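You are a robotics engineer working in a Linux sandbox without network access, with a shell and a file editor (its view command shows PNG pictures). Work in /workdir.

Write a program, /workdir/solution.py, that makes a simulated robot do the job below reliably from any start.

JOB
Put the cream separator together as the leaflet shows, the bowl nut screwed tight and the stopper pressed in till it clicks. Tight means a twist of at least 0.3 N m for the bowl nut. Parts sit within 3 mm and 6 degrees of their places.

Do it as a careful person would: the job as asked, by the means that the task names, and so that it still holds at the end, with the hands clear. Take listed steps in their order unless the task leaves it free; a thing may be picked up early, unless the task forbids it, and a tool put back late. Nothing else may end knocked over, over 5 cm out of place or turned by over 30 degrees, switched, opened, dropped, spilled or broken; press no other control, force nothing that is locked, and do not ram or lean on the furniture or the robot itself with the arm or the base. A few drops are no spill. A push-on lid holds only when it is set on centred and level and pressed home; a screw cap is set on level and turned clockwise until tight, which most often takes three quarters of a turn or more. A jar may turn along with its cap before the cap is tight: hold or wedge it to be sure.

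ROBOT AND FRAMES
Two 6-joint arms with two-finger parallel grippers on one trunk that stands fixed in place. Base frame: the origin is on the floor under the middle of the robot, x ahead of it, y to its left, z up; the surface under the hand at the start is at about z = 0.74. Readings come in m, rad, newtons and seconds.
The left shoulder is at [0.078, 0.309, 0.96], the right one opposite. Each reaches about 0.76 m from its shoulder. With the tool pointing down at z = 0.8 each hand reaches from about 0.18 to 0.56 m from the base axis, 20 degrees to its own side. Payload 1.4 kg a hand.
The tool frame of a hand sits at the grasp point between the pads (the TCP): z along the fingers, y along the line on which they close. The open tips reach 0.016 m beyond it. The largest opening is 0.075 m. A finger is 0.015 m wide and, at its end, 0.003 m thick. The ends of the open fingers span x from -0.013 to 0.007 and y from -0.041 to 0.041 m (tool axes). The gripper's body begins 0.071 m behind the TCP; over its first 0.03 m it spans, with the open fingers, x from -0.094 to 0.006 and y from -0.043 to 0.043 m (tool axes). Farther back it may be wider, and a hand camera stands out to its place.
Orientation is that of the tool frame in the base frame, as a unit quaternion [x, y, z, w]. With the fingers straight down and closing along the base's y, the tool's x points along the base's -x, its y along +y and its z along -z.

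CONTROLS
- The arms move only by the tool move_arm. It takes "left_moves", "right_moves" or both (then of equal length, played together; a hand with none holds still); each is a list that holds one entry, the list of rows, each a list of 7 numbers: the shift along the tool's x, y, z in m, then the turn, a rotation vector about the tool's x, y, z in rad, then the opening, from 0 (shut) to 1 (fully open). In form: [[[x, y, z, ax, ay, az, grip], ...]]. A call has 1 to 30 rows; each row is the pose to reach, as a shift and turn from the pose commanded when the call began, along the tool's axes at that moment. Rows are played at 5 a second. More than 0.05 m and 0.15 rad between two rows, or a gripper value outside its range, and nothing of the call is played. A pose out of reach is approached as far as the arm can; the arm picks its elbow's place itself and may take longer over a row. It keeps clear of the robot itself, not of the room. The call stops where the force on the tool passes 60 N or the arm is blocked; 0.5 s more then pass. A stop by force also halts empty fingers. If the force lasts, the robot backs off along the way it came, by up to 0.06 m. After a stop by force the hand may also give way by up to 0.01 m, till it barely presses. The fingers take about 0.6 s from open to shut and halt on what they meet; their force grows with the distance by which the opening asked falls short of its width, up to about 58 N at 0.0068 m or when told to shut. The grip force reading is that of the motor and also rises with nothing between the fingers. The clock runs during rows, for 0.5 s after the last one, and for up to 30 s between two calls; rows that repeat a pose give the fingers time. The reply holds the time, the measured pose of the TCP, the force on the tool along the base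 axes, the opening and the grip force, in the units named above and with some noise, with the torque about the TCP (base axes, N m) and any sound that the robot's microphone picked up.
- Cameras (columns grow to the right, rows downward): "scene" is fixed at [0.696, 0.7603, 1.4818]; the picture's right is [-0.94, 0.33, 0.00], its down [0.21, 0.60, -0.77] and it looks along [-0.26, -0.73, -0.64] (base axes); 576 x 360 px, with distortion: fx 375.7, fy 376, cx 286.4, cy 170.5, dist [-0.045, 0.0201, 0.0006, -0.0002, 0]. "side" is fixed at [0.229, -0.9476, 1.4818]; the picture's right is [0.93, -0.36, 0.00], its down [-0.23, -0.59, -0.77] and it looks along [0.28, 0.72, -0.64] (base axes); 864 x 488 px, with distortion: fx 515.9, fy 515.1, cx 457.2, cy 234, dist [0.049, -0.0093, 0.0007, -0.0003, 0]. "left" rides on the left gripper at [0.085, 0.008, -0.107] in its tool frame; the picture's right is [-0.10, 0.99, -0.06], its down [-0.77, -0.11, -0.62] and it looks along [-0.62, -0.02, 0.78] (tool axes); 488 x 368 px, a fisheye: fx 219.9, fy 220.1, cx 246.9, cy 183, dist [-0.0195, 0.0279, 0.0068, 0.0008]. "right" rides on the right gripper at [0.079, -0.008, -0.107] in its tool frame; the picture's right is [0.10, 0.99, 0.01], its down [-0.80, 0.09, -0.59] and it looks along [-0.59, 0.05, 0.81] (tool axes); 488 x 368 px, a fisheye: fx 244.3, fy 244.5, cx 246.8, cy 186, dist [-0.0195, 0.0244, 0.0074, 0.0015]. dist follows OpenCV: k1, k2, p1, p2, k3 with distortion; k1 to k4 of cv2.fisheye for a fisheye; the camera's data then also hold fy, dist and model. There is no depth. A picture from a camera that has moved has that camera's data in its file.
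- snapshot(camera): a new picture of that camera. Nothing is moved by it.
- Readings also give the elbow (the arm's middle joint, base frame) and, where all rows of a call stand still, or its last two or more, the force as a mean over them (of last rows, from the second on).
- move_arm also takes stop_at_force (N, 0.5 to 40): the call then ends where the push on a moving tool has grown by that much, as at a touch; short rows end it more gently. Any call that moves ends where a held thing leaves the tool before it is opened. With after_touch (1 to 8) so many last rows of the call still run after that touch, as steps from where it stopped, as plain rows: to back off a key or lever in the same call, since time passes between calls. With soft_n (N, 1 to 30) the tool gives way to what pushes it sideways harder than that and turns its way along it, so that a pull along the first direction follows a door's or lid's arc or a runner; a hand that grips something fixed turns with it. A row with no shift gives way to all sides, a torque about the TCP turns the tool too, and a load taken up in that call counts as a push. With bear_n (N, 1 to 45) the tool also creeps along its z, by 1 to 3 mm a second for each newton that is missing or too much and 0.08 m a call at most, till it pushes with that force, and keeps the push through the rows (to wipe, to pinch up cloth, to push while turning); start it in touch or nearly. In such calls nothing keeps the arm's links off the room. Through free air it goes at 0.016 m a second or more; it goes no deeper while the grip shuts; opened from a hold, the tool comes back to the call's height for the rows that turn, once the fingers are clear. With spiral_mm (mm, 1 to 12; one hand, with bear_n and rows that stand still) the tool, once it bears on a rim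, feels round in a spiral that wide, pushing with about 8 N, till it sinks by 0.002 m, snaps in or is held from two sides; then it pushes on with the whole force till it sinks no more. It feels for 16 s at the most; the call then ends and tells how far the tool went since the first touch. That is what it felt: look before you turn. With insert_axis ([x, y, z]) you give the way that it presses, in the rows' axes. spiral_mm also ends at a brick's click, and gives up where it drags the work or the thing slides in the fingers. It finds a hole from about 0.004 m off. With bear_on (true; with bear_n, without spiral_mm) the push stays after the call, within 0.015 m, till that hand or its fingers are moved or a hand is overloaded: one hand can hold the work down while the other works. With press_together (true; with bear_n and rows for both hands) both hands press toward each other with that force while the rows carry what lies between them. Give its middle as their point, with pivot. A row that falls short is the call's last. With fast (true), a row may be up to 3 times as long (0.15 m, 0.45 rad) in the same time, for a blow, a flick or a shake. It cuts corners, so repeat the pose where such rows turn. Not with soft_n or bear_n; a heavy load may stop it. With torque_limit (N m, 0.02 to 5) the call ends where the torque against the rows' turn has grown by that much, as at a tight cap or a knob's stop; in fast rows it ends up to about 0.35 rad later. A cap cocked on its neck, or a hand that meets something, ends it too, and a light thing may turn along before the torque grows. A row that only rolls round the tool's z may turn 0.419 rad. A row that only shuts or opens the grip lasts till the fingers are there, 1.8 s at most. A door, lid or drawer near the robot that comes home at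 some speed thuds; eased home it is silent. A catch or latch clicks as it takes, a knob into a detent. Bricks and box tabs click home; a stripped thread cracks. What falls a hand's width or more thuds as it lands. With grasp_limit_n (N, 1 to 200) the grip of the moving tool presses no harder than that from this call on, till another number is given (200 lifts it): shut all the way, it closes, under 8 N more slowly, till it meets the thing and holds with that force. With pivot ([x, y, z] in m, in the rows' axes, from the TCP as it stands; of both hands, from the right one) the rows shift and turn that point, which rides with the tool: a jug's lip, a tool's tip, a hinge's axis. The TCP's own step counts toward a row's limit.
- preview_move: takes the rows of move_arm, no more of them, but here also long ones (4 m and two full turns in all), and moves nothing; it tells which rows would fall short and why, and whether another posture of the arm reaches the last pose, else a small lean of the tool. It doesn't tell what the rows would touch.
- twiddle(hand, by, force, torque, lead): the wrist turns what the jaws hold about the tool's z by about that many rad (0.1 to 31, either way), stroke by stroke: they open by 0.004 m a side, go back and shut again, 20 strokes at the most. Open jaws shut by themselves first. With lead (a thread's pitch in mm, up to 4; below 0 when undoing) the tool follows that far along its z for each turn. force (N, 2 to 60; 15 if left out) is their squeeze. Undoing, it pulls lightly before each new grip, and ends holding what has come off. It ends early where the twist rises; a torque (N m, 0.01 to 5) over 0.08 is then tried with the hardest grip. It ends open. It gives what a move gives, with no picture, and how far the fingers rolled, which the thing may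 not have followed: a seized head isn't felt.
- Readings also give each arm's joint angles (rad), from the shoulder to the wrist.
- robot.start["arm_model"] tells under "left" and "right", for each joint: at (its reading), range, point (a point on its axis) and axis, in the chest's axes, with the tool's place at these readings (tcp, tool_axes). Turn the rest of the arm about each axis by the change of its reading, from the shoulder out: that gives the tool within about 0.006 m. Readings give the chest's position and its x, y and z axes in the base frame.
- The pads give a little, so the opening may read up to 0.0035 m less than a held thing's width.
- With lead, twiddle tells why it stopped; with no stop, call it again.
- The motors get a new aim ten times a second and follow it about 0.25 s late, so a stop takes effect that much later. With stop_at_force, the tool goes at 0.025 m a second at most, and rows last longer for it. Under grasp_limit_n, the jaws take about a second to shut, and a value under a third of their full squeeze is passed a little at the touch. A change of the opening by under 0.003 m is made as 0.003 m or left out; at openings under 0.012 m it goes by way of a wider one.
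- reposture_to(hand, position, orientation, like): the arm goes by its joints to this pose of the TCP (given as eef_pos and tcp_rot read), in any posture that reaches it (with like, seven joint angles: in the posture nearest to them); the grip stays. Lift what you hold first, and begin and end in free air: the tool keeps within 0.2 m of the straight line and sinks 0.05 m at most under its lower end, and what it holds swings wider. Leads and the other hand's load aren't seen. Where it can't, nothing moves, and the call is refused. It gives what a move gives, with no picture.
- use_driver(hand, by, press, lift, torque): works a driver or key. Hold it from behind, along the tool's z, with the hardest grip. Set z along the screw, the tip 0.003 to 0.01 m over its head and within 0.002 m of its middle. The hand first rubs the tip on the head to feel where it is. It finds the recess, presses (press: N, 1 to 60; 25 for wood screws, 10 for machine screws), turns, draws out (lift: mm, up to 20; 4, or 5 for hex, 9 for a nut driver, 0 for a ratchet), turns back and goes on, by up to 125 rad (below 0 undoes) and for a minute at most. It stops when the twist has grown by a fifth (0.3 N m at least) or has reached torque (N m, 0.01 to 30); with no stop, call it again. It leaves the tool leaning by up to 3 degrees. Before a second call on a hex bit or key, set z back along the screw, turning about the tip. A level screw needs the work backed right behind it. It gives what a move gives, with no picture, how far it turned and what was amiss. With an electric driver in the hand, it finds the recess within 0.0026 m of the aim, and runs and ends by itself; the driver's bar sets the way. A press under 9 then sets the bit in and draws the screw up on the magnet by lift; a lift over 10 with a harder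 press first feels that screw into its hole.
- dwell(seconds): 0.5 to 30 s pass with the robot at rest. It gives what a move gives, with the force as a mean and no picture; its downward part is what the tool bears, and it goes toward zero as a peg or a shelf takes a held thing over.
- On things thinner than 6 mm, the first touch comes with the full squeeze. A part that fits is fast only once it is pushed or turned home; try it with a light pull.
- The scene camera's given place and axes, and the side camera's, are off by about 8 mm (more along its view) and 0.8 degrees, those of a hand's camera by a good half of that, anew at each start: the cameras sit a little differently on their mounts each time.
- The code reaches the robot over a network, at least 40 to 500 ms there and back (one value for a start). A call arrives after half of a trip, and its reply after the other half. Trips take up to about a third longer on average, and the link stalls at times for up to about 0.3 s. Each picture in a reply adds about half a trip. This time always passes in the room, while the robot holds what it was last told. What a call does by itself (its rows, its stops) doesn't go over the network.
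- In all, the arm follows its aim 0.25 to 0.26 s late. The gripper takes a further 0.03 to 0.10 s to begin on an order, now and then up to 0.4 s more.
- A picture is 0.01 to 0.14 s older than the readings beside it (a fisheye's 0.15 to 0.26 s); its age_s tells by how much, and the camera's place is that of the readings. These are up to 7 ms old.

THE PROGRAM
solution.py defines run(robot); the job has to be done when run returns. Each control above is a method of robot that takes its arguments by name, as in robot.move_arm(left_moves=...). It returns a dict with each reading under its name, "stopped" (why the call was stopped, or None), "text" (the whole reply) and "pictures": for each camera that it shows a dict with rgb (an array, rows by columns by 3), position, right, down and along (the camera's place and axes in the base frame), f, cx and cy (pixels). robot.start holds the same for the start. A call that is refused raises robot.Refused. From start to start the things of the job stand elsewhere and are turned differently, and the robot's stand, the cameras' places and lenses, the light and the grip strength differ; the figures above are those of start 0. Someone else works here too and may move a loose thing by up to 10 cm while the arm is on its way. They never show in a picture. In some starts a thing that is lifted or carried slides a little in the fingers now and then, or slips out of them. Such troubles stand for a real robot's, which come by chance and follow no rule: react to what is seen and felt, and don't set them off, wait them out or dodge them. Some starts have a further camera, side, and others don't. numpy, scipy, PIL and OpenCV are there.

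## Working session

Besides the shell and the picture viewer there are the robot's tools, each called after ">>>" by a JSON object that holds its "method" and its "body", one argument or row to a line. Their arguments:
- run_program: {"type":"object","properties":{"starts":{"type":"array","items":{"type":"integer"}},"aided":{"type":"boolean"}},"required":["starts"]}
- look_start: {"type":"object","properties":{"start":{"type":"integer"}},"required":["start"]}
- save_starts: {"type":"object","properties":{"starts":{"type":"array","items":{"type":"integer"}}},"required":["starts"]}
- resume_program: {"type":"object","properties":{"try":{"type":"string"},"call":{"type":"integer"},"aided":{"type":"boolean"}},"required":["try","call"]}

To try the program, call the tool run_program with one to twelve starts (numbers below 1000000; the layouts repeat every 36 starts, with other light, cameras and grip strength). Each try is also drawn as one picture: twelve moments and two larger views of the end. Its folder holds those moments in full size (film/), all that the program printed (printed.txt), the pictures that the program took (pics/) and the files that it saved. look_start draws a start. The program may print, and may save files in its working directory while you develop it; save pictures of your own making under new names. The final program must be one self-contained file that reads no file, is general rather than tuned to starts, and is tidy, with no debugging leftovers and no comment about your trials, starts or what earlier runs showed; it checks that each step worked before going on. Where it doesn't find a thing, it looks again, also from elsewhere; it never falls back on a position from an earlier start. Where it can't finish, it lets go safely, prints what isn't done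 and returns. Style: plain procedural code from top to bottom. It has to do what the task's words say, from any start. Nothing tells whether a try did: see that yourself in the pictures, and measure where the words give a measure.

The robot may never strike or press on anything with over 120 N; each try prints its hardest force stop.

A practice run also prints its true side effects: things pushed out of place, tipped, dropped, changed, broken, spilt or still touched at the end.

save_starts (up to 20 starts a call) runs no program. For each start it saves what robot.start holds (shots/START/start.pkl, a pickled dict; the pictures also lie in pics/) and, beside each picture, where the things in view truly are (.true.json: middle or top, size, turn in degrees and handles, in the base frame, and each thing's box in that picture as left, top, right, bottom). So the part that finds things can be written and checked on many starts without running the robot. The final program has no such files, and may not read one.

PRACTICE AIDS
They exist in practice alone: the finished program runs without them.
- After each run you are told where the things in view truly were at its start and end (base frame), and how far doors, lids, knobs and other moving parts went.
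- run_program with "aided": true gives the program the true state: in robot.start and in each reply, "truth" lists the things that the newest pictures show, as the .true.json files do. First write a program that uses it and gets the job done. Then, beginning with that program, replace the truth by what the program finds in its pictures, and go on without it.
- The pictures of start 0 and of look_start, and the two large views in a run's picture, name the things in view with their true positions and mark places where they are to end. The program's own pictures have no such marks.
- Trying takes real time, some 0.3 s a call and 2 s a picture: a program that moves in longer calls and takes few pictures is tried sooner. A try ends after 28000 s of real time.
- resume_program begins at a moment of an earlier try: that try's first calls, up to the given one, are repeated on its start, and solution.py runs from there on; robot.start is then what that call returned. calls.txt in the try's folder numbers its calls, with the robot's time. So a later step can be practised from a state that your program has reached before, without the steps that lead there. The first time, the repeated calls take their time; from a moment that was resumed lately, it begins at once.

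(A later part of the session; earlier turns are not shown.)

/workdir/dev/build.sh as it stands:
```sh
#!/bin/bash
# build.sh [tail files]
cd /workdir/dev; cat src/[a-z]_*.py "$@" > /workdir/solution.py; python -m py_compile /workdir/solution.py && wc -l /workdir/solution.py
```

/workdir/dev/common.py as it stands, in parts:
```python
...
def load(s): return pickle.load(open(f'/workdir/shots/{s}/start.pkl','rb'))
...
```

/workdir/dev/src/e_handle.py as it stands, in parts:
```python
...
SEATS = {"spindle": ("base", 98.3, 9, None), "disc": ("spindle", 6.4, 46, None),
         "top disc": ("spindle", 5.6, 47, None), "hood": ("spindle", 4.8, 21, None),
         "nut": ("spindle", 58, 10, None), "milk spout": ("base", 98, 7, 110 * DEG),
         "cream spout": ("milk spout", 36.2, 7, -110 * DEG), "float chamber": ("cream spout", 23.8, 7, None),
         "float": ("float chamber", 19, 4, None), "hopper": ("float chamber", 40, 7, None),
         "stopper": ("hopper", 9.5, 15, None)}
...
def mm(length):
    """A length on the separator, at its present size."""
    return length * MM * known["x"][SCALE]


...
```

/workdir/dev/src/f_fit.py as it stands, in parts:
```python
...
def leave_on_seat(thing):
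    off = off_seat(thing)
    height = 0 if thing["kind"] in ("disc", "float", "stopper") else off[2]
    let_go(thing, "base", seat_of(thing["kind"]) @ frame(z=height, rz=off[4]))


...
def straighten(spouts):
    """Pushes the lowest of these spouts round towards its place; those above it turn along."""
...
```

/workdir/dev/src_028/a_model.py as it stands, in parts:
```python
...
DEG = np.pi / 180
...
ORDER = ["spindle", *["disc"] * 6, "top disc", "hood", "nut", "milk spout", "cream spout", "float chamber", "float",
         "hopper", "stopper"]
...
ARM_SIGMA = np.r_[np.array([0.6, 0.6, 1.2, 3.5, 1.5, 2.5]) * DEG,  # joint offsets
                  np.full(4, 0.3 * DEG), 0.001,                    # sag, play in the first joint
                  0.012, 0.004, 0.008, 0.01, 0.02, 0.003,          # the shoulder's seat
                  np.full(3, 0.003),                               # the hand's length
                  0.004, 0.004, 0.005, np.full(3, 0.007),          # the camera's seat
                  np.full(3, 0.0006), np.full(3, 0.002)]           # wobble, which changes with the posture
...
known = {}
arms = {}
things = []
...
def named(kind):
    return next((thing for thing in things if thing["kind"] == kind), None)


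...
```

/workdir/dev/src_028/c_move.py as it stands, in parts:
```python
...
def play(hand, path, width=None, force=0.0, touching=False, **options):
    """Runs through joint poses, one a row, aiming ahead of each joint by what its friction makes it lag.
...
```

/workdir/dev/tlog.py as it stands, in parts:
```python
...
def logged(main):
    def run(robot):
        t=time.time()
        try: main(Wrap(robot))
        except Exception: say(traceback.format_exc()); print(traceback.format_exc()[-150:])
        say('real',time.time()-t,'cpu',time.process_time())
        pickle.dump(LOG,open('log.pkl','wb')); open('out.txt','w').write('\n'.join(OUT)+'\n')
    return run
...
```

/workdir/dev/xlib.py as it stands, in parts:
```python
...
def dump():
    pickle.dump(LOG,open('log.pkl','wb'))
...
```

```bash
cd /workdir/dev; cat src/e_handle.py
```

```text
# ---------------------------------------------------------------- choosing grips and views

# Ways to hold each part: offset from its axis, height of the fingertips, width there, and room left for the approach.
GRIPS = {"spindle": [(0, 36, 17.6, 24)], "disc": [(0, -7, 58, 20)], "top disc": [(0, 19, 23.6, 24)],
         "hood": [(0, 43.5, 32, 24)], "float": [(0, 12, 13.6, 18)],
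         "nut": [(0, 3, 29, 24), (0, 7, 29, 16), (11, 7, 6.5, 10), (-11, 7, 6.5, 10)],
         "milk spout": [(53.4, 30, 3.2, 7), (-53.4, 30, 3.2, 7)],
         "cream spout": [(53.4, 18, 3.2, 10), (-53.4, 18, 3.2, 10)],
         "float chamber": [(53.4, 27, 3.2, 18), (-53.4, 27, 3.2, 18)],
         "hopper": [(0, 12, 24.4, 22), (98.4, 54, 3.2, 20), (-98.4, 54, 3.2, 20)],
         "stopper": [(0, 64, 23.4, 24)]}
# Where each part sits: the part that centres it, the height of its foot over that one's foot, the height over
# its seat at which it meets its guide, and for a spout the turn of its pipe against the base.
SEATS = {"spindle": ("base", 98.3, 9, None), "disc": ("spindle", 6.4, 46, None),
         "top disc": ("spindle", 5.6, 47, None), "hood": ("spindle", 4.8, 21, None),
         "nut": ("spindle", 58, 10, None), "milk spout": ("base", 98, 7, 110 * DEG),
         "cream spout": ("milk spout", 36.2, 7, -110 * DEG), "float chamber": ("cream spout", 23.8, 7, None),
         "float": ("float chamber", 19, 4, None), "hopper": ("float chamber", 40, 7, None),
         "stopper": ("hopper", 9.5, 15, None)}
DISC_PITCH = 3.0
SCREWED = ("spindle", "nut")
STACKED = ("milk spout", "cream spout", "float chamber", "hopper")
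PITCHES = np.arange(-5, 71, 5) * DEG
TURNS = np.arange(0, 360, 7.5) * DEG


def mm(length):
    """A length on the separator, at its present size."""
    return length * MM * known["x"][SCALE]


def resting(thing):
    """A thing's pose, taken as upright unless it clearly leans."""
    pose = pose_of(thing)
    return pose if lean(pose) > 0.06 else frame(*pose[:3, 3], rz=heading(pose))


def stack():
    return [thing for thing in things if "base" in (thing["kind"], thing["parent"])]


def piled(kind):
    """How far the discs that are on already raise a part's seat."""
    return mm(DISC_PITCH) * known["done"].count("disc") * ("disc" in kind)


def seat_of(kind):
    support, height, _, turn = SEATS[kind]
    below, base = pose_of(named(support)), pose_of(named("base"))
    slack = 0.001 if kind in STACKED else 0.0003
    middle = below[:2, 3] + np.clip(base[:2, 3] - below[:2, 3], -slack, slack)
    return frame(*middle, below[2, 3] + mm(height) + piled(kind), rz=heading(base) + (turn or 0))


def entry_height(kind):
    return mm(SEATS[kind][2]) - piled(kind)


def clear_height(thing):
    """Height over its seat at which a part is clear of the separator."""
    tops = [pose_of(t)[2, 3] + height_of(t["kind"]) for t in stack() if t is not thing]
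    return max(max(tops) - seat_of(thing["kind"])[2, 3], entry_height(thing["kind"])) + 0.014


def grip_pose(grip, pitch, turn):
    """The tool in the part's frame, with the middle of the fingertips' pads on the place that they hold."""
    drop = 0.0065 * np.cos(pitch) + 0.008 * np.sin(abs(pitch))
    pad = frame(rz=turn) @ frame(y=mm(grip[0]), z=mm(grip[1]) + drop) @ attitude(0, pitch)
    return pad @ frame(0.001, 0, -0.0095)


def opening(grip):
    return min(OPEN, mm(grip[2]) + grip[3] * MM)


def approach_height(kind, grip):
    """From how far over its grip the hand comes down on a part."""
    top = mm(25) if kind == "hopper" and not grip[0] else height_of(kind)
    return top - mm(grip[1]) + 0.018


def ease(hand, tools, width, close_by, rise):
    """How easily a hand takes each tool pose, and that much higher: 1 is with ease, 0 or less not at all.

    The fingers, and what they hold, may come near the table and the things in close_by.
    """
    flat = tools.reshape(-1, 4, 4)
    both = np.stack([flat, frame(z=rise) @ flat])
    q = joints_for(hand, both)
    spare = np.minimum(leeway(q), (q[..., 2] - LOWEST[2]) / 2).min(0)
    result = np.interp(spare, [-1, 0, 0.04, 0.28], [-1, 0, 0.05, 1])
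    able = result > 0
    if able.any():
        blocks = hand_blocks(hand, width)
        body = apply(both[:, able], cloud_of_blocks(blocks[:4]))
        fingers = apply(both[:, able], np.vstack([cloud_of_blocks(blocks[4:]), held_cloud(hand)]))
        arm = cloud_of_blocks(link_blocks(hand, q[:, able])[1:])
        far = bodies(t for t in things if t["parent"] not in SIDES and not any(t is c for c in close_by)) + TRUNK
        every = far + bodies(close_by)
        clear = np.min([distances(body, every), distances(arm, every) - 0.006, distances(fingers, far, False)], (0, 1))
        result[able] = np.minimum(result[able], np.interp(clear / MM, [-99, -4, 0, 4, 17], [-1, 0, 0.008, 0.04, 1]))
    for failed in [goal for arm, goal in known["shunned"] if arm == hand]:
        result *= 1 - 0.9 * np.exp(-4 * norm(q[1] - failed) ** 2) * (result > 0)
    return (result * (1 - 0.12 * norm(q[0, :, 4:]) * (result > 0))).reshape(tools.shape[:-2])


def fit_of_hand(hand, kind, grip):
    """For each pitch, how well the hand keeps off the part itself and off the chamber that a float goes into."""
    blocks = hand_blocks(hand, opening(grip))
    walls = [(SHAPES[kind]["solids"][0], scaled(np.eye(4), known["x"][SCALE]))]
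    if kind == "float":
        walls.append((SHAPES["float chamber"]["solids"][0], scaled(frame(z=-mm(SEATS[kind][1])), known["x"][SCALE])))
    points = apply(grip_pose(grip, PITCHES, 0), cloud_of_blocks(blocks[:4] + blocks[8:]))
    return np.clip((distances(points, walls, table=False) - 0.003) / 0.01, 0, 1)


def grip_ease(hand, kind, pose, close_by, rise):
    """The ease of every grip, pitch and turn for a part at a pose."""
    table = []
    for grip in GRIPS[kind]:
        tools = pose @ grip_pose(grip, PITCHES[:, None], TURNS)
        worth = fit_of_hand(hand, kind, grip) * (1 - 0.4 * abs(PITCHES - 15 * DEG)) * (1 - 0.006 * abs(grip[0]))
        off_pipe = abs(wrap(TURNS + np.sign(grip[0]) * np.pi / 2)) > 0.7 * ("spout" in kind) - 0.01
        reach = ease(hand, tools, opening(grip), close_by, max(rise, approach_height(kind, grip)))
        table.append(np.maximum(reach, 0) * worth[:, None] * off_pipe)
    return np.array(table)


def seat_ease(hand, thing):
    """The ease of the grips at a part's seat; one that is turned there needs the firmest and room for a stroke."""
    kind = thing["kind"]
    there = grip_ease(hand, kind, seat_of(kind), stack() + [thing], entry_height(kind) + 0.014)
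    if kind in SCREWED:
        there[1:] = 0
        return np.minimum.accumulate([np.roll(there, k, 2) for k in range(14)])[4:].mean(0)
    return there


def easiest(kind, start, here, there):
    """The easiest way between two places: its ease, the hand, the grip, the hold, and the part's turn on the way.

    A spout that cannot be turned far enough in one go is put down as near to its right turn as can be.
    """
    options, spins = [], wrap(TURNS - TURNS[:, None])
    for hand in SIDES:
        both = 1 / (1 / (here[hand][..., None] + 1e-9) + 1 / (there[hand][:, :, None] + 1e-9))
        if "spout" in kind:
            both *= np.where(abs(spins) < 0.01, 1, 0.5 * np.exp(-abs(spins)))
        both *= max(0.1, 1 - 0.9 * norm(start[:2, 3] - SHOULDER[hand][:2, 3]))
        g, p, t, u = np.unravel_index(both.argmax(), both.shape)
        grip = GRIPS[kind][g]
        options.append((both[g, p, t, u], hand, grip, grip_pose(grip, PITCHES[p], TURNS[t]), spins[t, u]))
    return max(options, key=lambda option: option[0])


def free_spots(thing):
    """Some places on the table, among those of the parts, where a thing can stand."""
    rng = np.random.default_rng(len(known["x"]))
    x, y, turn = rng.uniform([0.2, -0.45, -np.pi], [0.6, 0.45, np.pi], (600, 3)).T
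    spots = frame(x, y, known["x"][TABLE], rz=turn)
    spots = spots[[cv2.pointPolygonTest(known["area"], spot, False) > 0 for spot in zip(x, y)]]
    others = bodies(t for t in things if t is not thing)
    clear = distances(apply(scaled(spots, size_of(thing)), cloud_of(thing["kind"])), others, table=False)
    return spots[clear > 0.018][:16]


def under(pose):
    """The rack and the peg on which a part at this pose stands, if it does."""
    if pose[2, 3] < known["x"][TABLE] + 0.005:
        return []
    return [t for t in things
            if t["kind"] == "rack" or t["kind"] == "peg" and norm(pose_of(t)[:2, 3] - pose[:2, 3]) < 0.015]


def best_place(thing, places, close_by, rise, enough):
    """Of these places for a held part, one that suits the arm, or None; turns it there no more than need be."""
    spins = wrap(TURNS)
    tools = bringing(thing, places[:, None] @ frame(rz=spins))
    easy = ease(thing["parent"], tools, opening(thing["grip"]), close_by, rise).clip(0, enough) * np.exp(-abs(spins))
    if not easy.any():
        return None
    place, turn = np.unravel_index(easy.argmax(), easy.shape)
    thing["spin"] += spins[turn]
    say('RESPIN', spins[turn] / DEG, easy.max()) if turn else 0
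    return places[place]


def ease_in_place(thing):
    start = resting(thing)
    beside = stack() if thing["parent"] == "base" else [thing] + under(start)
    return {hand: grip_ease(hand, thing["kind"], start, beside, 0) for hand in SIDES}


def ease_on_spot(thing, spot):
    return {hand: grip_ease(hand, thing["kind"], spot, [thing], 0.035) for hand in SIDES}


def choose(thing):
    """How to take a part: hand, grip, hold and turn, and a spot on the table if it has to stop over there."""
    kind, start, here = thing["kind"], resting(thing), ease_in_place(thing)
    there = {hand: seat_ease(hand, thing) for hand in SIDES}
    best, *way = *easiest(kind, start, here, there), None
    for spot in free_spots(thing) if best < 0.025 else []:
        stop = ease_on_spot(thing, spot)
        first, second = easiest(kind, start, here, stop), easiest(kind, spot, stop, there)
        worth = 1 / (1 / first[0] + 3 / second[0])
        if worth > best:
            best, way = worth, [*first[1:], spot]
    say('choose', kind, round(best, 3), way[0], way[1][0], round((np.pi - lean(way[2])) / DEG), round(way[3] / DEG), way[4] is not None and way[4][:2, 3] * 1e3)
    if best < 0.0002:
        if thing["parent"] == "table":
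            forget(thing)
        raise Trouble("neither hand can take the %s" % kind)
    return way


def in_the_way(thing):
    """A loose neighbour that keeps both hands from a part, and how to put it aside; None if there is none."""
    cramped, everything = np.max([*ease_in_place(thing).values()]), list(things)
    if cramped > 0.025:
        return None
    for other in [t for t in on_table() if t["kind"] != thing["kind"] and not under(pose_of(t))]:
        forget(other)
        helps = np.max([*ease_in_place(thing).values()]) > 0.02 + 2 * cramped
        things[:] = everything
        if helps:
            here = ease_in_place(other)
            ways = [(*easiest(other["kind"], resting(other), here, ease_on_spot(other, spot)), spot)
                    for spot in free_spots(other) if norm((spot - pose_of(thing))[:2, 3]) > 0.22]
            best, *way = max(ways, key=lambda option: option[0], default=[0])
            say('ASIDE', other["kind"], cramped, best, way and way[-1][:2, 3] * 1e3)
            if best > 0.025:
                return other, way
    return None


def look(hand):
    picture = photograph(hand)
    take_in(picture)
    for thing in things:
        if thing["match"] is not None:
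            thing["misses"] = thing["misses"] + 1 if thing["match"] < 0.12 else 0
    say('  look', hand, [(t['kind'][:7], round(float(t['match']), 2)) for t in things if t.get('match') is not None and (t['match'] < .2 or t['parent'] != 'table')])
    return picture


def view(hand, points, without, elevation, bearing=None):
    """Takes a free hand's camera to where it sees these points well, unless it does so already."""
    rng, middle, count = np.random.default_rng(0), points.mean(0), 1500
    ray = unit(np.c_[-rng.uniform(0.0, 0.45, count), rng.uniform(-0.35, 0.35, count), np.ones(count)])
    offset = mount(hand)[:3, 3] + ray * rng.uniform(0.16, 0.34, (count, 1))
    turned = attitude(rng.uniform(-2, 2, count), rng.uniform(-0.1, 1.4, count))
    q = joints_for(hand, frame(*middle) @ turned @ frame(*-offset.T))
    q = np.vstack([arms[hand]["q"], q[leeway(q) > 0.05][:300]])
    cameras = hand_pose(hand, q) @ mount(hand)
    towards, other = cameras[:, :3, 3] - middle, unit(camera_pose(OTHER[hand])[:2, 3] - middle[:2])
    merit = -4 * norm(towards) - 1.5 * abs(np.arcsin(unit(towards)[:, 2]) - elevation) - 0.15 * abs(q[:, 4])
    merit -= 0.6 * (unit(towards[:, :2]) @ other) ** 2 * bool(held_by(OTHER[hand]))
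    if bearing is not None:
        merit -= 1.5 * abs(wrap(np.arctan2(towards[:, 1], towards[:, 0]) - bearing))
    merit[0] += 0.25
    merit[room(hand, q) < np.r_[0.03, np.full(len(q) - 1, 0.045)]] = -np.inf
    screens = surroundings(hand, without)
    own, picture = hand_blocks(hand, arms[hand]["width"]), known["robot"].start["pictures"][hand]
    best = np.argsort(-merit)[:70]
    for k in best:
        fingers = [(b, hand_pose(hand, q[k]) @ place) for b, place in own]
        shown = in_view(picture, project(picture, apply(inv(cameras[k]), points)))
        merit[k] += 3 * np.mean(shown & ~concealed(points, cameras[k, :3, 3], screens + fingers))
    best = best[merit[best].argmax()]
    if best and np.isfinite(merit[best]):
        path = route(hand, q[best])
        if path is not None:
            play(hand, paced(path))


def view_thing(hand, thing):
    points = apply(scaled(pose_of(thing), size_of(thing)), cloud_of(thing["kind"]))
    view(hand, points[::len(points) // 30 + 1], [thing], 0.6)
```

```bash
cd /workdir/dev; cp -r src src_030; cat > mk.py <<'E'
# mk.py run start call: state after this call
import sys,pickle,common as cm
L=cm.log(int(sys.argv[1]),sys.argv[2]); i=int(sys.argv[3])
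pickle.dump((*L[i+1][3],{h:dict(L[0][2]['pictures'][h]) for h in('left','right')}),open('st.pkl','wb')); print(L[i][0],L[i+1][0])
E
python mk.py 30 147 847
cat > x17.py <<'E'

def restart(robot,done):
    x,a,t,p=pickle.load(open('/workdir/dev/st.pkl','rb')); robot.start=dict(robot.start,pictures=p)
    known.update(robot=robot,x=x,clicked=True,done=done,shunned=[],goal=(None,None),rounds=0,stuck=False); arms.update(a); things[:]=t
    a=ARM_SIGMA*np.r_[np.full(26,.02),np.ones(6)]; a[11:14]=.0005
    known['P']=np.diag(np.r_[.001,.0003,a,a,np.tile([.0004,.0004,.0003,.002,.002,.02],(len(known['x'])-66)//6)]**2)
def show(w):
    o=[]
    for t in known['robot'].snapshot(camera='scene')['truth']:
        if any(k in t['name'] for k in('spout','chamber','hopper','stopper')):
            c=np.array(t['centre'][:2])-('spout' in t['name'])*mm(36.6)*np.array([np.cos(t['yaw']*DEG),np.sin(t['yaw']*DEG)]); o.append('%s %.0f %.0f %.0f-%.0f y%d t%d'%(t['name'][:2],*c*1e3,*np.array(t['foot_top_z'])*1e3,t['yaw'],t['tilt']))
    print(w,'|'.join(o))
def main(robot):
    restart(robot,list(ORDER)); hand='left'; show('0')
    for f in (7.,14.,22.,30.):
        r=play(hand,[arms[hand]["q"]]*5,force=f); print(r['left_eef_pos'],r['left_contact_force']); show(f)
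        play(hand,[arms[hand]["q"]]*4,touching=True)
    show('end')
run=logged(main)
E
bash build.sh tlog.py x17.py
```

```text
move_arm move_arm
2241 /workdir/solution.py
```

>>> {"method": "resume_program", "body": {
  "try": "030_start147",
  "call": 847,
  "aided": true
}}

```text
start 147: the program ran to its end; ended at 1637 s after 14 calls; force stops 0; side effects: sep tank is still touched; picture: runs/031_start147/film.png
truly, at the start (base frame, m): bowl spindle middle [0.357, -0.136, 0.783], turned 57.0 degrees; cone disc middle [0.302, 0.41, 0.784], turned -96.0 degrees; cone disc middle [0.293, 0.327, 0.784], turned -96.0 degrees; cone disc middle [0.285, 0.244, 0.784], turned -96.0 degrees; cone disc middle [0.276, 0.16, 0.784], turned -96.0 degrees; cone disc middle [0.39, 0.401, 0.784], turned -96.0 degrees; cone disc middle [0.381, 0.318, 0.784], turned -96.0 degrees; brass top disc middle [0.372, 0.234, 0.79], turned -96.0 degrees; bowl hood middle [0.385, -0.218, 0.775], turned 140.0 degrees; white milk spout middle [0.237, -0.363, 0.773], turned -70.0 degrees; yellow cream spout middle [0.559, 0.357, 0.763], turned 38.0 degrees; float chamber middle [0.537, 0.12, 0.772], turned 63.0 degrees; blue float middle [0.554, 0.004, 0.76], turned -130.0 degrees; milk hopper middle [0.563, -0.259, 0.79], turned -175.0 degrees; bowl nut middle [0.234, -0.158, 0.754], turned 88.0 degrees; black stopper middle [0.363, 0.151, 0.816], turned -96.0 degrees
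truly, at the end (base frame, m): bowl spindle middle [0.424, -0.006, 0.886], turned 81.0 degrees; cone disc middle [0.425, -0.006, 0.872], turned 95.0 degrees; cone disc middle [0.424, -0.006, 0.875], turned 58.0 degrees; cone disc middle [0.424, -0.006, 0.878], turned -35.0 degrees; cone disc middle [0.424, -0.006, 0.881], turned -12.0 degrees; cone disc middle [0.425, -0.006, 0.866], turned 178.0 degrees; cone disc middle [0.424, -0.007, 0.869], turned -171.0 degrees; brass top disc middle [0.425, -0.006, 0.891], turned -130.0 degrees; bowl hood middle [0.424, -0.006, 0.883], turned 168.0 degrees; white milk spout middle [0.415, 0.03, 0.878], turned 106.0 degrees; yellow cream spout middle [0.41, -0.042, 0.907], turned -118.0 degrees; float chamber middle [0.428, -0.007, 0.94], turned 68.0 degrees; blue float middle [0.429, -0.009, 0.949], turned -112.0 degrees; milk hopper middle [0.428, -0.006, 1.001], turned -143.0 degrees; bowl nut middle [0.425, -0.006, 0.917], turned 84.0 degrees; black stopper middle [0.428, -0.006, 1.01], turned -64.0 degrees
0 wh 426 -7 848-907 y106 t2|ye 428 -8 890-924 y-118 t0|fl 427 -8 916-965 y67 t0|mi 423 -6 950-1062 y-143 t5|bl 422 -6 970-1060 y-65 t6
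[0.3958, 0.0126, 1.0214] [-0.3, 0.3, 0.0]
7.0 wh 426 -7 848-907 y106 t2|ye 428 -8 890-924 y-118 t1|fl 428 -8 915-965 y68 t1|mi 430 -7 957-1044 y-143 t1|bl 430 -7 966-1054 y-64 t1
[0.3852, 0.0248, 0.9888] [1.1, -0.8, 6.3]
14.0 wh 426 -7 848-907 y106 t2|ye 429 -8 890-928 y-119 t2|fl 426 -6 915-969 y67 t2|mi 425 -4 956-1048 y-143 t2|bl 425 -3 968-1056 y-64 t2
[0.3853, 0.0213, 0.9839] [0.1, 0.0, 19.0]
22.0 wh 426 -7 849-907 y106 t2|ye 428 -8 890-923 y-118 t0|fl 428 -7 916-965 y68 t0|mi 428 -6 957-1044 y-143 t0|bl 428 -6 966-1053 y-64 t0
[0.3845, 0.021, 0.9772] [0.7, 0.1, 25.1]
30.0 wh 426 -7 849-907 y106 t2|ye 428 -8 890-923 y-118 t0|fl 428 -7 916-965 y68 t0|mi 427 -6 957-1044 y-143 t0|bl 427 -6 966-1053 y-64 t0
end wh 426 -7 848-907 y106 t2|ye 428 -8 890-924 y-118 t0|fl 428 -7 916-965 y68 t0|mi 428 -6 957-1044 y-143 t0|bl 428 -6 966-1054 y-64 t0
```

```bash
cd /workdir/dev; python - <<'E'
s=open('x17.py').read()
s=s[:s.index('def main')]+'''def main(robot):
    restart(robot,list(ORDER)); hand='left'; arms[hand]['order']=0.; s=named('stopper')
    for f in (7.,14.,26.):
        r=play(hand,[arms[hand]["q"]]*5,force=f); print(r['left_eef_pos'],r['left_contact_force']); show(f)
        play(hand,[arms[hand]["q"]]*4,touching=True)
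    show('end'); leave_on_seat(s); show('left')
    sp=[named('milk spout'),named('cream spout')]
    for a in (12,):
        SEATS['milk spout']=SEATS['milk spout'][:3]+((110-a)*DEG,); straighten(sp); show('turned')
        SEATS['milk spout']=SEATS['milk spout'][:3]+(110*DEG,); straighten(sp); show('back')
run=logged(main)
'''
open('x17.py','w').write(s)
E
bash build.sh tlog.py x17.py
```

```text
2245 /workdir/solution.py
```

>>> {"method": "resume_program", "body": {
  "try": "030_start147",
  "call": 847,
  "aided": true
}}

```text
start 147: the program ran to its end; ended at 1688 s after 38 calls; force stops 0; side effects: none; picture: runs/032_start147/film.png
truly, at the start (base frame, m): bowl spindle middle [0.357, -0.136, 0.783], turned 57.0 degrees; cone disc middle [0.302, 0.41, 0.784], turned -96.0 degrees; cone disc middle [0.293, 0.327, 0.784], turned -96.0 degrees; cone disc middle [0.285, 0.244, 0.784], turned -96.0 degrees; cone disc middle [0.276, 0.16, 0.784], turned -96.0 degrees; cone disc middle [0.39, 0.401, 0.784], turned -96.0 degrees; cone disc middle [0.381, 0.318, 0.784], turned -96.0 degrees; brass top disc middle [0.372, 0.234, 0.79], turned -96.0 degrees; bowl hood middle [0.385, -0.218, 0.775], turned 140.0 degrees; white milk spout middle [0.237, -0.363, 0.773], turned -70.0 degrees; yellow cream spout middle [0.559, 0.357, 0.763], turned 38.0 degrees; float chamber middle [0.537, 0.12, 0.772], turned 63.0 degrees; blue float middle [0.554, 0.004, 0.76], turned -130.0 degrees; milk hopper middle [0.563, -0.259, 0.79], turned -175.0 degrees; bowl nut middle [0.234, -0.158, 0.754], turned 88.0 degrees; black stopper middle [0.363, 0.151, 0.816], turned -96.0 degrees
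truly, at the end (base frame, m): white milk spout middle [0.415, 0.03, 0.878], turned 106.0 degrees; yellow cream spout middle [0.41, -0.042, 0.907], turned -118.0 degrees; float chamber middle [0.428, -0.008, 0.94], turned 67.0 degrees; milk hopper middle [0.427, -0.007, 1.001], turned -143.0 degrees; black stopper middle [0.427, -0.007, 1.01], turned -64.0 degrees; leaflet middle [0.752, 0.128, 0.879], turned -98.0 degrees
[0.4114, -0.0019, 1.0556] [1.3, -1.0, 6.5]
7.0 wh 426 -7 848-907 y106 t2|ye 428 -8 890-926 y-118 t1|fl 426 -7 916-969 y67 t2|mi 422 -5 952-1056 y-143 t4|bl 422 -5 969-1058 y-65 t4
[0.4121, -0.0021, 1.0506] [1.8, -0.2, 13.7]
14.0 wh 426 -7 849-907 y106 t2|ye 428 -8 890-927 y-118 t2|fl 426 -7 915-968 y67 t2|mi 424 -4 956-1048 y-143 t2|bl 424 -4 967-1055 y-64 t2
[0.4162, -0.0025, 1.0397] [2.3, -3.2, 23.6]
26.0 wh 426 -7 849-907 y106 t2|ye 428 -8 890-923 y-118 t0|fl 427 -8 916-965 y67 t0|mi 427 -6 957-1044 y-143 t0|bl 427 -6 966-1053 y-64 t0
end wh 426 -7 848-907 y106 t2|ye 428 -8 890-924 y-118 t1|fl 428 -8 915-965 y67 t1|mi 427 -7 957-1044 y-143 t1|bl 427 -7 966-1054 y-64 t0
left wh 426 -7 848-908 y106 t2|ye 428 -8 890-924 y-118 t1|fl 428 -8 915-965 y67 t1|mi 427 -7 957-1044 y-143 t1|bl 427 -7 966-1054 y-63 t1
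turned wh 426 -7 848-907 y106 t2|ye 428 -8 890-924 y-118 t1|fl 428 -8 915-965 y67 t1|mi 427 -7 957-1044 y-143 t1|bl 427 -7 966-1054 y-64 t1
back wh 426 -7 848-907 y106 t2|ye 428 -8 890-924 y-118 t1|fl 428 -8 915-965 y67 t1|mi 427 -7 957-1044 y-143 t1|bl 427 -7 966-1054 y-64 t1
```

```bash
cd /workdir/dev; cat src/d_find.py
```

```text
# ---------------------------------------------------------------- finding things

SURVEY = [(0.30, 0.25, 1.00, 0.1, 0.05), (0.30, 0.30, 0.98, -1.3, 0.0), (0.25, 0.14, 0.98, 0.3, -0.1),
          (0.34, 0.00, 1.00, -0.1, 0.6), (0.40, 0.10, 1.04, -0.6, 0.5), (0.53, 0.10, 1.02, -0.3, 0.5),
          (0.47, 0.19, 1.00, -1.1, 0.4), (0.54, 0.34, 1.01, 0.0, 0.38), (0.48, 0.42, 1.00, 0.6, 0.25),
          (0.28, 0.36, 0.98, 1.2, 0.0)]
CELL = 0.0025
GRID = np.dstack(np.meshgrid(np.arange(0.12, 0.96, CELL), np.arange(-0.8, 0.72, CELL)))
RINGS = {"spindle": [(34, 3), (27, 4.5), (8.5, 66)], "disc": [(29, 0.7), (14, 17), (8.5, 17)],
         "top disc": [(29, 1), (11.8, 30), (9.4, 30)], "hood": [(33.5, 23), (16, 53), (9.2, 53)],
         "nut": [(14.5, 10), (9, 12)], "milk spout": [(55, 43), (51.8, 43), (22.5, 48)],
         "cream spout": [(55, 30), (51.8, 30), (18, 25)], "float chamber": [(55, 46), (51.8, 46), (27, 22)],
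         "float": [(24, 9), (24, 3), (7, 23)], "hopper": [(100, 81), (96.8, 81), (53.2, 10)],
         "stopper": [(11.8, 81), (11.8, 70), (10, 17)]}
BY_SIZE = ("hopper", "cream spout", "milk spout", "float chamber", "top disc", "disc", "stopper", "hood", "spindle",
           "float", "nut")
YELLOW = ("top disc", "nut", "cream spout")
RACKED = {"disc": 26, "top disc": 26, "stopper": 24}


def recall(picture):
    """Sets the arms' readings to those of a picture."""
    for hand in SIDES:
        if (arms[hand]["q"] != picture["arms"][hand]["q"]).any():
            shake(hand, picture["arms"][hand]["q"])
        arms[hand].update(picture["arms"][hand])


def sight(picture, thing):
    """Updates a thing from a picture. Gives how well it matched, or None if it is out of sight."""
    seen = measure(picture, thing)
    if convincing(seen):
        believe(seen)
    return seen and seen["match"] * (seen["surprise"] < 30)


def from_above(picture, height):
    """The picture laid flat on a level plane, and how well it shows each spot of that plane."""
    recall(picture)
    camera = camera_pose(picture["hand"])
    plane = np.dstack([GRID, np.full(GRID.shape[:2], height)])
    pixels = project(picture, apply(inv(camera), plane))
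    some = plane[2::4, 2::4]
    free = ~concealed(some.reshape(-1, 3), camera[:3, 3], arm_blocks("left") + arm_blocks("right") + TRUNK)
    free = cv2.resize(free.reshape(some.shape[:2]).astype(np.float32), GRID.shape[1::-1]) > 0.9
    quality = np.minimum(1, 4 * (0.3 / norm(plane - camera[:3, 3])) ** 4) * free * in_view(picture, pixels)
    return sample(picture["image"], pixels), quality.astype(np.float32), camera[:3, 3]


def peaks(score, count, apart):
    score, found = score.copy(), []
    for _ in range(count):
        found.append(GRID[np.unravel_index(score.argmax(), score.shape)])
        score[norm(GRID - found[-1]) < apart] = -np.inf
    return found


def ring_votes(views, kind, lift):
    """For each spot of the table, how well the circles of a thing that stood there would show."""
    votes, weights, scale = 0, 0.7, known["x"][SCALE]
    for (field, quality, eye), (radius, height) in itertools.product(views, RINGS[kind]):
        grown = 1 / (1 - (lift + height) * MM * scale / (eye[2] - known["x"][TABLE]))
        size = radius * MM * scale * grown / CELL
        x, y = np.meshgrid(*[np.arange(-int(size) - 3, int(size) + 4)] * 2)
        ring, angle = np.exp(-(np.hypot(x, y) - size) ** 2), 2 * np.arctan2(y, x)
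        ring /= ring.sum()
        vote = cv2.filter2D(field[0], -1, ring * np.cos(angle)) + cv2.filter2D(field[1], -1, ring * np.sin(angle))
        vote[[0, -1], :] = vote[:, [0, -1]] = 0
        cells = (eye[:2] + (GRID - eye[:2]) * grown - GRID[0, 0]) / CELL
        votes = votes + sample(vote, cells)
        weights = weights + sample(cv2.blur(quality, (int(2 * size),) * 2), cells)
    return votes / weights


def pipe_heading(pictures, kind, spot, screens=()):
    """The turn of a spout at which both sides of its pipe show best, and how well they do."""
    angles, score = np.arange(0, 2 * np.pi, 0.012), 0
    sides = np.array([(0, y, z) for y in (-7, 7) for z in range(8, 72, 4)]) * MM
    pipes = scaled(frame(*spot, rz=angles), known["x"][SCALE]) @ SHAPES[kind]["solids"][1]["place"]
    for picture in pictures:
        recall(picture)
        camera = camera_pose(picture["hand"])
        eye = (inv(pipes) @ camera)[:, :3, 3]
        poses = pipes @ frame(rz=np.arctan2(eye[:, 1], eye[:, 0]))
        pixels, ahead = (project(picture, apply(inv(camera) @ poses, sides + [0, 0, k])) for k in (0, MM))
        hidden = concealed(apply(poses, sides).reshape(-1, 3), camera[:3, 3], [*arm_blocks(picture["hand"]), *screens])
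        aligned = (edges_at(picture, 1.0, pixels) * edge_weights((ahead - pixels)[..., ::-1] * [1, -1])).sum(2)
        aligned *= in_view(picture, pixels) & ~hidden.reshape(aligned.shape)
        score = score + aligned.reshape(len(angles), 2, -1).mean(2).min(1)
    return angles[score.argmax()], score.max()


def radius_of(kind):
    return SHAPES[kind]["solids"][0]["profile"][:, 0].max() * known["x"][SCALE]


def height_of(kind):
    return SHAPES[kind]["solids"][0]["profile"][:, 1].max() * known["x"][SCALE]


def snapshot_of_knowledge():
    return known["x"].copy(), known["P"].copy(), [dict(thing) for thing in things], list(things)


def restore(saved):
    known["x"], known["P"], things[:] = saved[0].copy(), saved[1].copy(), saved[3]
    for thing, copy in zip(things, saved[2]):
        thing.update(copy)


def restore_best(trials):
    """Of these pairs of a score and a snapshot, goes on with the best; gives its score."""
    score, saved = max(trials, key=lambda trial: trial[0])
    restore(saved)
    return score


def overall(matches):
    matches = [match for match in matches if match is not None]
    return sum(matches) / (len(matches) + 0.5)


def warmth(picture, thing):
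    """How yellow the visible points of a thing look: near 0.8 for brass, 0.3 for steel, below 0 for blue."""
    r, z = SHAPES[thing["kind"]]["solids"][0]["profile"].T
    ring = np.c_[r[1:] + r[:-1], 0 * r[1:], z[1:] + z[:-1]] / 2 * size_of(thing)
    points = apply(pose_of(thing) @ frame(rz=np.arange(12) * np.pi / 6), ring).reshape(-1, 3)
    camera = camera_pose(picture["hand"])
    pixels = project(picture, apply(inv(camera), points))
    red, _, blue = sample(picture["rgb"], pixels[None])[0].T + 5.0
    return (1 - blue / red)[in_view(picture, pixels) & ~concealed(points, camera[:3, 3], screens_for(thing))]


def try_out(kind, pose, pictures, sigma):
    """Adds a thing at about this pose and follows it through the pictures; gives how well shape and colour match."""
    thing, matches, colours = add_thing(kind, "table", pose, sigma), [], []
    for picture in pictures:
        recall(picture)
        matches.append(sight(picture, thing))
        if kind != "stopper":
            colours.extend(warmth(picture, thing))
    wrong = (np.median(colours) - 0.55) * (-1 if kind in YELLOW else 1) if colours else -1
    return overall(matches) * np.interp(wrong, [-0.05, 0.1], [1, 0.5])


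def keep_best(kind, tries, sigma, count):
    """Tries each pose in its pictures and keeps up to count things that match."""
    trials, before = [], snapshot_of_knowledge()
    for pose, pictures in tries:
        trials.append((try_out(kind, pose, pictures, sigma), pose_of(things[-1]), pictures))
        restore(before)
    trials.sort(key=lambda trial: -trial[0])
    say(kind, [(round(float(t[0]), 2), *t[1][:2, 3].round(2).tolist()) for t in trials[count - 1:count + 2]])
    for score, pose, pictures in trials:
        taken = any(t["kind"] == kind and norm(pose_of(t)[:2, 3] - pose[:2, 3]) < 0.03 for t in things)
        if count and score > 0.25 and not taken:
            try_out(kind, pose, pictures, sigma)
            count -= 1


def open_table():
    """The spots that are neither under the trunk nor under or behind the leaflet, whose drawings show the parts."""
    spots = GRID[..., 0] > 0.16
    if named("leaflet"):
        local = apply(inv(pose_of(named("leaflet"))), GRID @ np.eye(2, 3))
        spots &= (abs(local[..., :2] - [0.2, 0]) > 0.21).any(2)
    return spots


def find(kind, pictures, views, lifts):
    """Looks for the missing parts of a kind, standing upright at one of these heights over the table."""
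    tries = []
    for lift in lifts:
        votes = ring_votes(views, kind, lift) * open_table()
        for other in things:
            if SHAPES[other["kind"]]["solids"] and not (other["kind"] == "peg" and lift == RACKED.get(kind)):
                votes[norm(GRID - pose_of(other)[:2, 3]) < 0.8 * (radius_of(other["kind"]) + radius_of(kind))] = -1
        for spot in peaks(votes, 14 if "disc" in kind else 8, radius_of(kind)):
            cell = tuple(np.round((spot - GRID[0, 0]) / CELL).astype(int)[::-1])
            rank = [-cv2.blur(view[1], (15, 15))[cell] / np.hypot(norm(view[2][:2] - spot), 0.14) for view in views]
            best = [pictures[k] for k in np.argsort(rank)[:5]]
            spot = (*spot, known["x"][TABLE] + mm(lift))
            tries.append((frame(*spot, rz=pipe_heading(best, kind, spot)[0] if "spout" in kind else 0.0), best))
    keep_best(kind, tries, STANDING, missing(kind))


def lock_on_base(pictures):
    """First calibration of an arm: finds the red base in one picture and follows it through the others."""
    trials, before = [], snapshot_of_knowledge()
    for first in range(len(pictures)):
        ordered = pictures[first:] + pictures[:first]
        if not named("base"):
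            flat, quality, _ = from_above(ordered[0], known["x"][TABLE] + 0.09)
            red = np.clip((flat[..., 0] - flat[..., 1]) / flat[..., 0] - 0.1, 0, 0.12) * (quality > 0.2)
            spot = peaks(cv2.GaussianBlur(red, (0, 0), 0.03 / CELL), 1, 0)[0]
            add_thing("base", "table", frame(*spot, known["x"][TABLE]), STANDING * [5, 5, 1, 1, 1, 1])
        score = 0
        for picture in ordered:
            recall(picture)
            score += sight(picture, named("base")) or 0
        trials.append((score, snapshot_of_knowledge()))
        restore(before)
    say('base', [round(float(t[0]), 2) for t in trials])
    return restore_best(trials) > 0.8


def flatten(pictures):
    views = []
    for picture in pictures:
        flat, quality, eye = from_above(picture, known["x"][TABLE])
        views.append((edge_field(flat).transpose(2, 0, 1)[:2] * quality, quality, eye))
    return views


def review(pictures):
    """Runs the filter afresh over the pictures, looking for each thing where it is now thought to be."""
    known["P"] = np.diag(np.r_[0.05, 0.008, ARM_SIGMA, ARM_SIGMA, np.zeros(len(known["x"]) - 66)] ** 2)
    for thing in things:
        known["P"][thing["at"], thing["at"]] = STANDING ** 2
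    lasting = np.r_[ARM["left"][:26], ARM["right"][:26]]
    pull = known["x"][lasting] / known["P"][lasting, lasting]
    for picture in pictures[::2]:
        recall(picture)
        fingers = add_thing("fingers", picture["hand"], hand_pose(picture["hand"]), np.zeros(6))
        sight(picture, fingers)
        forget(fingers)
        known["x"], known["P"] = known["x"][:-6], known["P"][:-6, :-6]
    for picture in pictures:
        recall(picture)
        take_in(picture)
    known["x"] -= known["P"][:, lasting] @ pull


def take_in(picture):
    """Updates all things near the camera. The first one fixes the camera, so others lead if the rest fit badly."""
    eye = camera_pose(picture["hand"])[:3, 3]
    for thing in things:
        thing["match"] = None
    near = [t for t in things if t["kind"] in ("base", *ORDER) and norm(pose_of(t)[:3, 3] - eye) < 0.5]
    near.sort(key=lambda t: norm(pose_of(t)[:3, 3] - eye) / radius_of(t["kind"]))
    trials, before = [], snapshot_of_knowledge()
    for lead in range(4):
        restore(before)
        for thing in near[lead:lead + 1] + near[:lead] + near[lead + 1:]:
            thing["match"] = sight(picture, thing)
        near = [t for t in near if lead or t["match"] is not None]
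        matches = [t["match"] or 0 for t in near]
        trials.append((sum(matches), snapshot_of_knowledge()))
        if lead + 1 >= len(near) or min(matches[:5]) > 0.35:
            break
    restore_best(trials)


def edge_votes(pictures, poses, points, tangents, blur):
    """For each pose, how well these outline points lie on edges in the pictures."""
    score = np.zeros(len(poses))
    for picture, first in itertools.product(pictures, range(0, len(poses), 4000)):
        recall(picture)
        relative = np.float32(inv(camera_pose(picture["hand"])) @ poses[first:first + 4000])
        pixels, ahead = (project(picture, apply(relative, np.float32(points + k * tangents))) for k in (0, MM))
        aligned = edges_at(picture, blur, pixels) * edge_weights((ahead - pixels)[..., ::-1] * [1, -1])
        score[first:first + 4000] += (aligned.sum(2) * in_view(picture, pixels)).mean(1)
    return score


def find_leaflet(pictures):
    """The leaflet's stand leans behind the parts; the arms have to keep off it."""
    rng = np.random.default_rng(0)
    tries = rng.uniform([0.5, -0.5, -0.3, 0.92], [0.95, 0.5, 0.3, 1.08], (30000, 4))
    for blur in (4.0, 4.0, 2.0):
        poses = frame(*tries.T[:2], known["x"][TABLE], rz=tries[:, 2])
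        poses[:, :3, :3] *= tries[:, 3, None, None]
        best = tries[np.argsort(-edge_votes(pictures, poses, *outline("leaflet", np.zeros(3), 0.06), blur))[:20]]
        tries = rng.normal(best, [0.005, 0.008, 0.02, 0.02], (100, 20, 4)).reshape(-1, 4)
    x, y, turn, size = best[0]
    add_thing("leaflet", "table", frame(x, y, known["x"][TABLE], rz=turn), STANDING)["size"] = size


def place_rack():
    """The rack is a board with a peg for each disc and for the stopper."""
    poses = [pose_of(thing) for thing in things if thing["kind"] in RACKED]
    spots = np.float32([pose[:2, 3] for pose in poses if pose[2, 3] > known["x"][TABLE] + 0.018])
    if len(spots) >= 6:
        middle, sides, angle = cv2.minAreaRect(spots)
        turn = (angle + 90 * (sides[0] > sides[1])) * DEG
        add_thing("rack", "table", frame(*middle, known["x"][TABLE], rz=turn), STANDING)


def look_round():
    """Pictures of the whole table by both hands; each round takes them from other places."""
    rng, pictures = np.random.default_rng(known["rounds"]), []
    scatter = np.array([0.03, 0.04, 0.02, 0.3, 0.1]) * min(known["rounds"], 1)
    known["rounds"] += 1
    for hand, side in SIDES.items():
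        park(OTHER[hand])
        for x, y, z, yaw, pitch in SURVEY + rng.uniform(-scatter, scatter, (len(SURVEY), 5)):
            steps = np.arange(3)
            poses = frame(x, side * y, z + 0.03 * steps[:, None]) @ attitude(side * yaw, pitch + 0.15 * steps)
            q = joints_for(hand, poses.reshape(-1, 4, 4))
            q = q[(leeway(q) > 0) & (room(hand, q) > 0.035)]
            path = route(hand, q[0]) if len(q) else None
            if path is not None:
                play(hand, paced(path), OPEN)
                pictures.append(photograph(hand))
    return pictures


def calibrate(pictures):
    """Finds the base and the large parts, and with them the errors of both arms."""
    things.clear()
    known["x"] = np.r_[1, 0.74, np.zeros(64)]
    review(pictures)
    for hand in SIDES:
        own = [picture for picture in pictures if picture["hand"] == hand]
        own.sort(key=lambda picture: abs(hand_pose(hand, picture["arms"][hand]["q"])[1, 3]))
        if not lock_on_base(own[:4]):
            things.clear()
            return
    views = flatten(pictures)
    for kind in BY_SIZE[:4]:
        find(kind, pictures, views, [0])
    for _ in range(2):
        review(pictures)


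def missing(kind):
    loose = [thing for thing in things if thing["kind"] == kind and not thing["home"]]
    return ORDER.count(kind) - known["done"].count(kind) - len(loose)


def on_table():
    return [thing for thing in things if thing["parent"] == "table" and thing["kind"] in ORDER]


def drop_stale(pictures):
    """Forgets the loose parts that are no longer where they were."""
    loose = [(thing, []) for thing in on_table()]
    for picture in pictures:
        recall(picture)
        doubt_place(picture["hand"], 0.001)
        take_in(picture)
        for thing, matches in loose:
            matches.append(thing["match"])
    for thing, matches in loose:
        thing["misses"] = 0
        if overall(matches) < 0.22 and any(match is not None for match in matches):
            forget(thing)


def survey():
    """Looks over the table and finds the parts that are not accounted for."""
    pictures, fresh = look_round(), not known["done"] and len(things) < 12
    if fresh:
        calibrate(pictures)
    else:
        drop_stale(pictures)
    if named("base"):
        views = flatten(pictures)
        if not named("leaflet"):
            find_leaflet(pictures)
        for kind in filter(missing, BY_SIZE):
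            find(kind, pictures, views, [RACKED.get(kind, 0)])
        if not named("rack"):
            place_rack()
        if fresh:
            review(pictures)
            known["area"] = cv2.convexHull(np.float32([pose_of(thing)[:2, 3] for thing in things]))
        for kind in filter(missing, BY_SIZE):
            find(kind, pictures, views, {0, 10, RACKED.get(kind, 0)})
    recall(pictures[-1])
```

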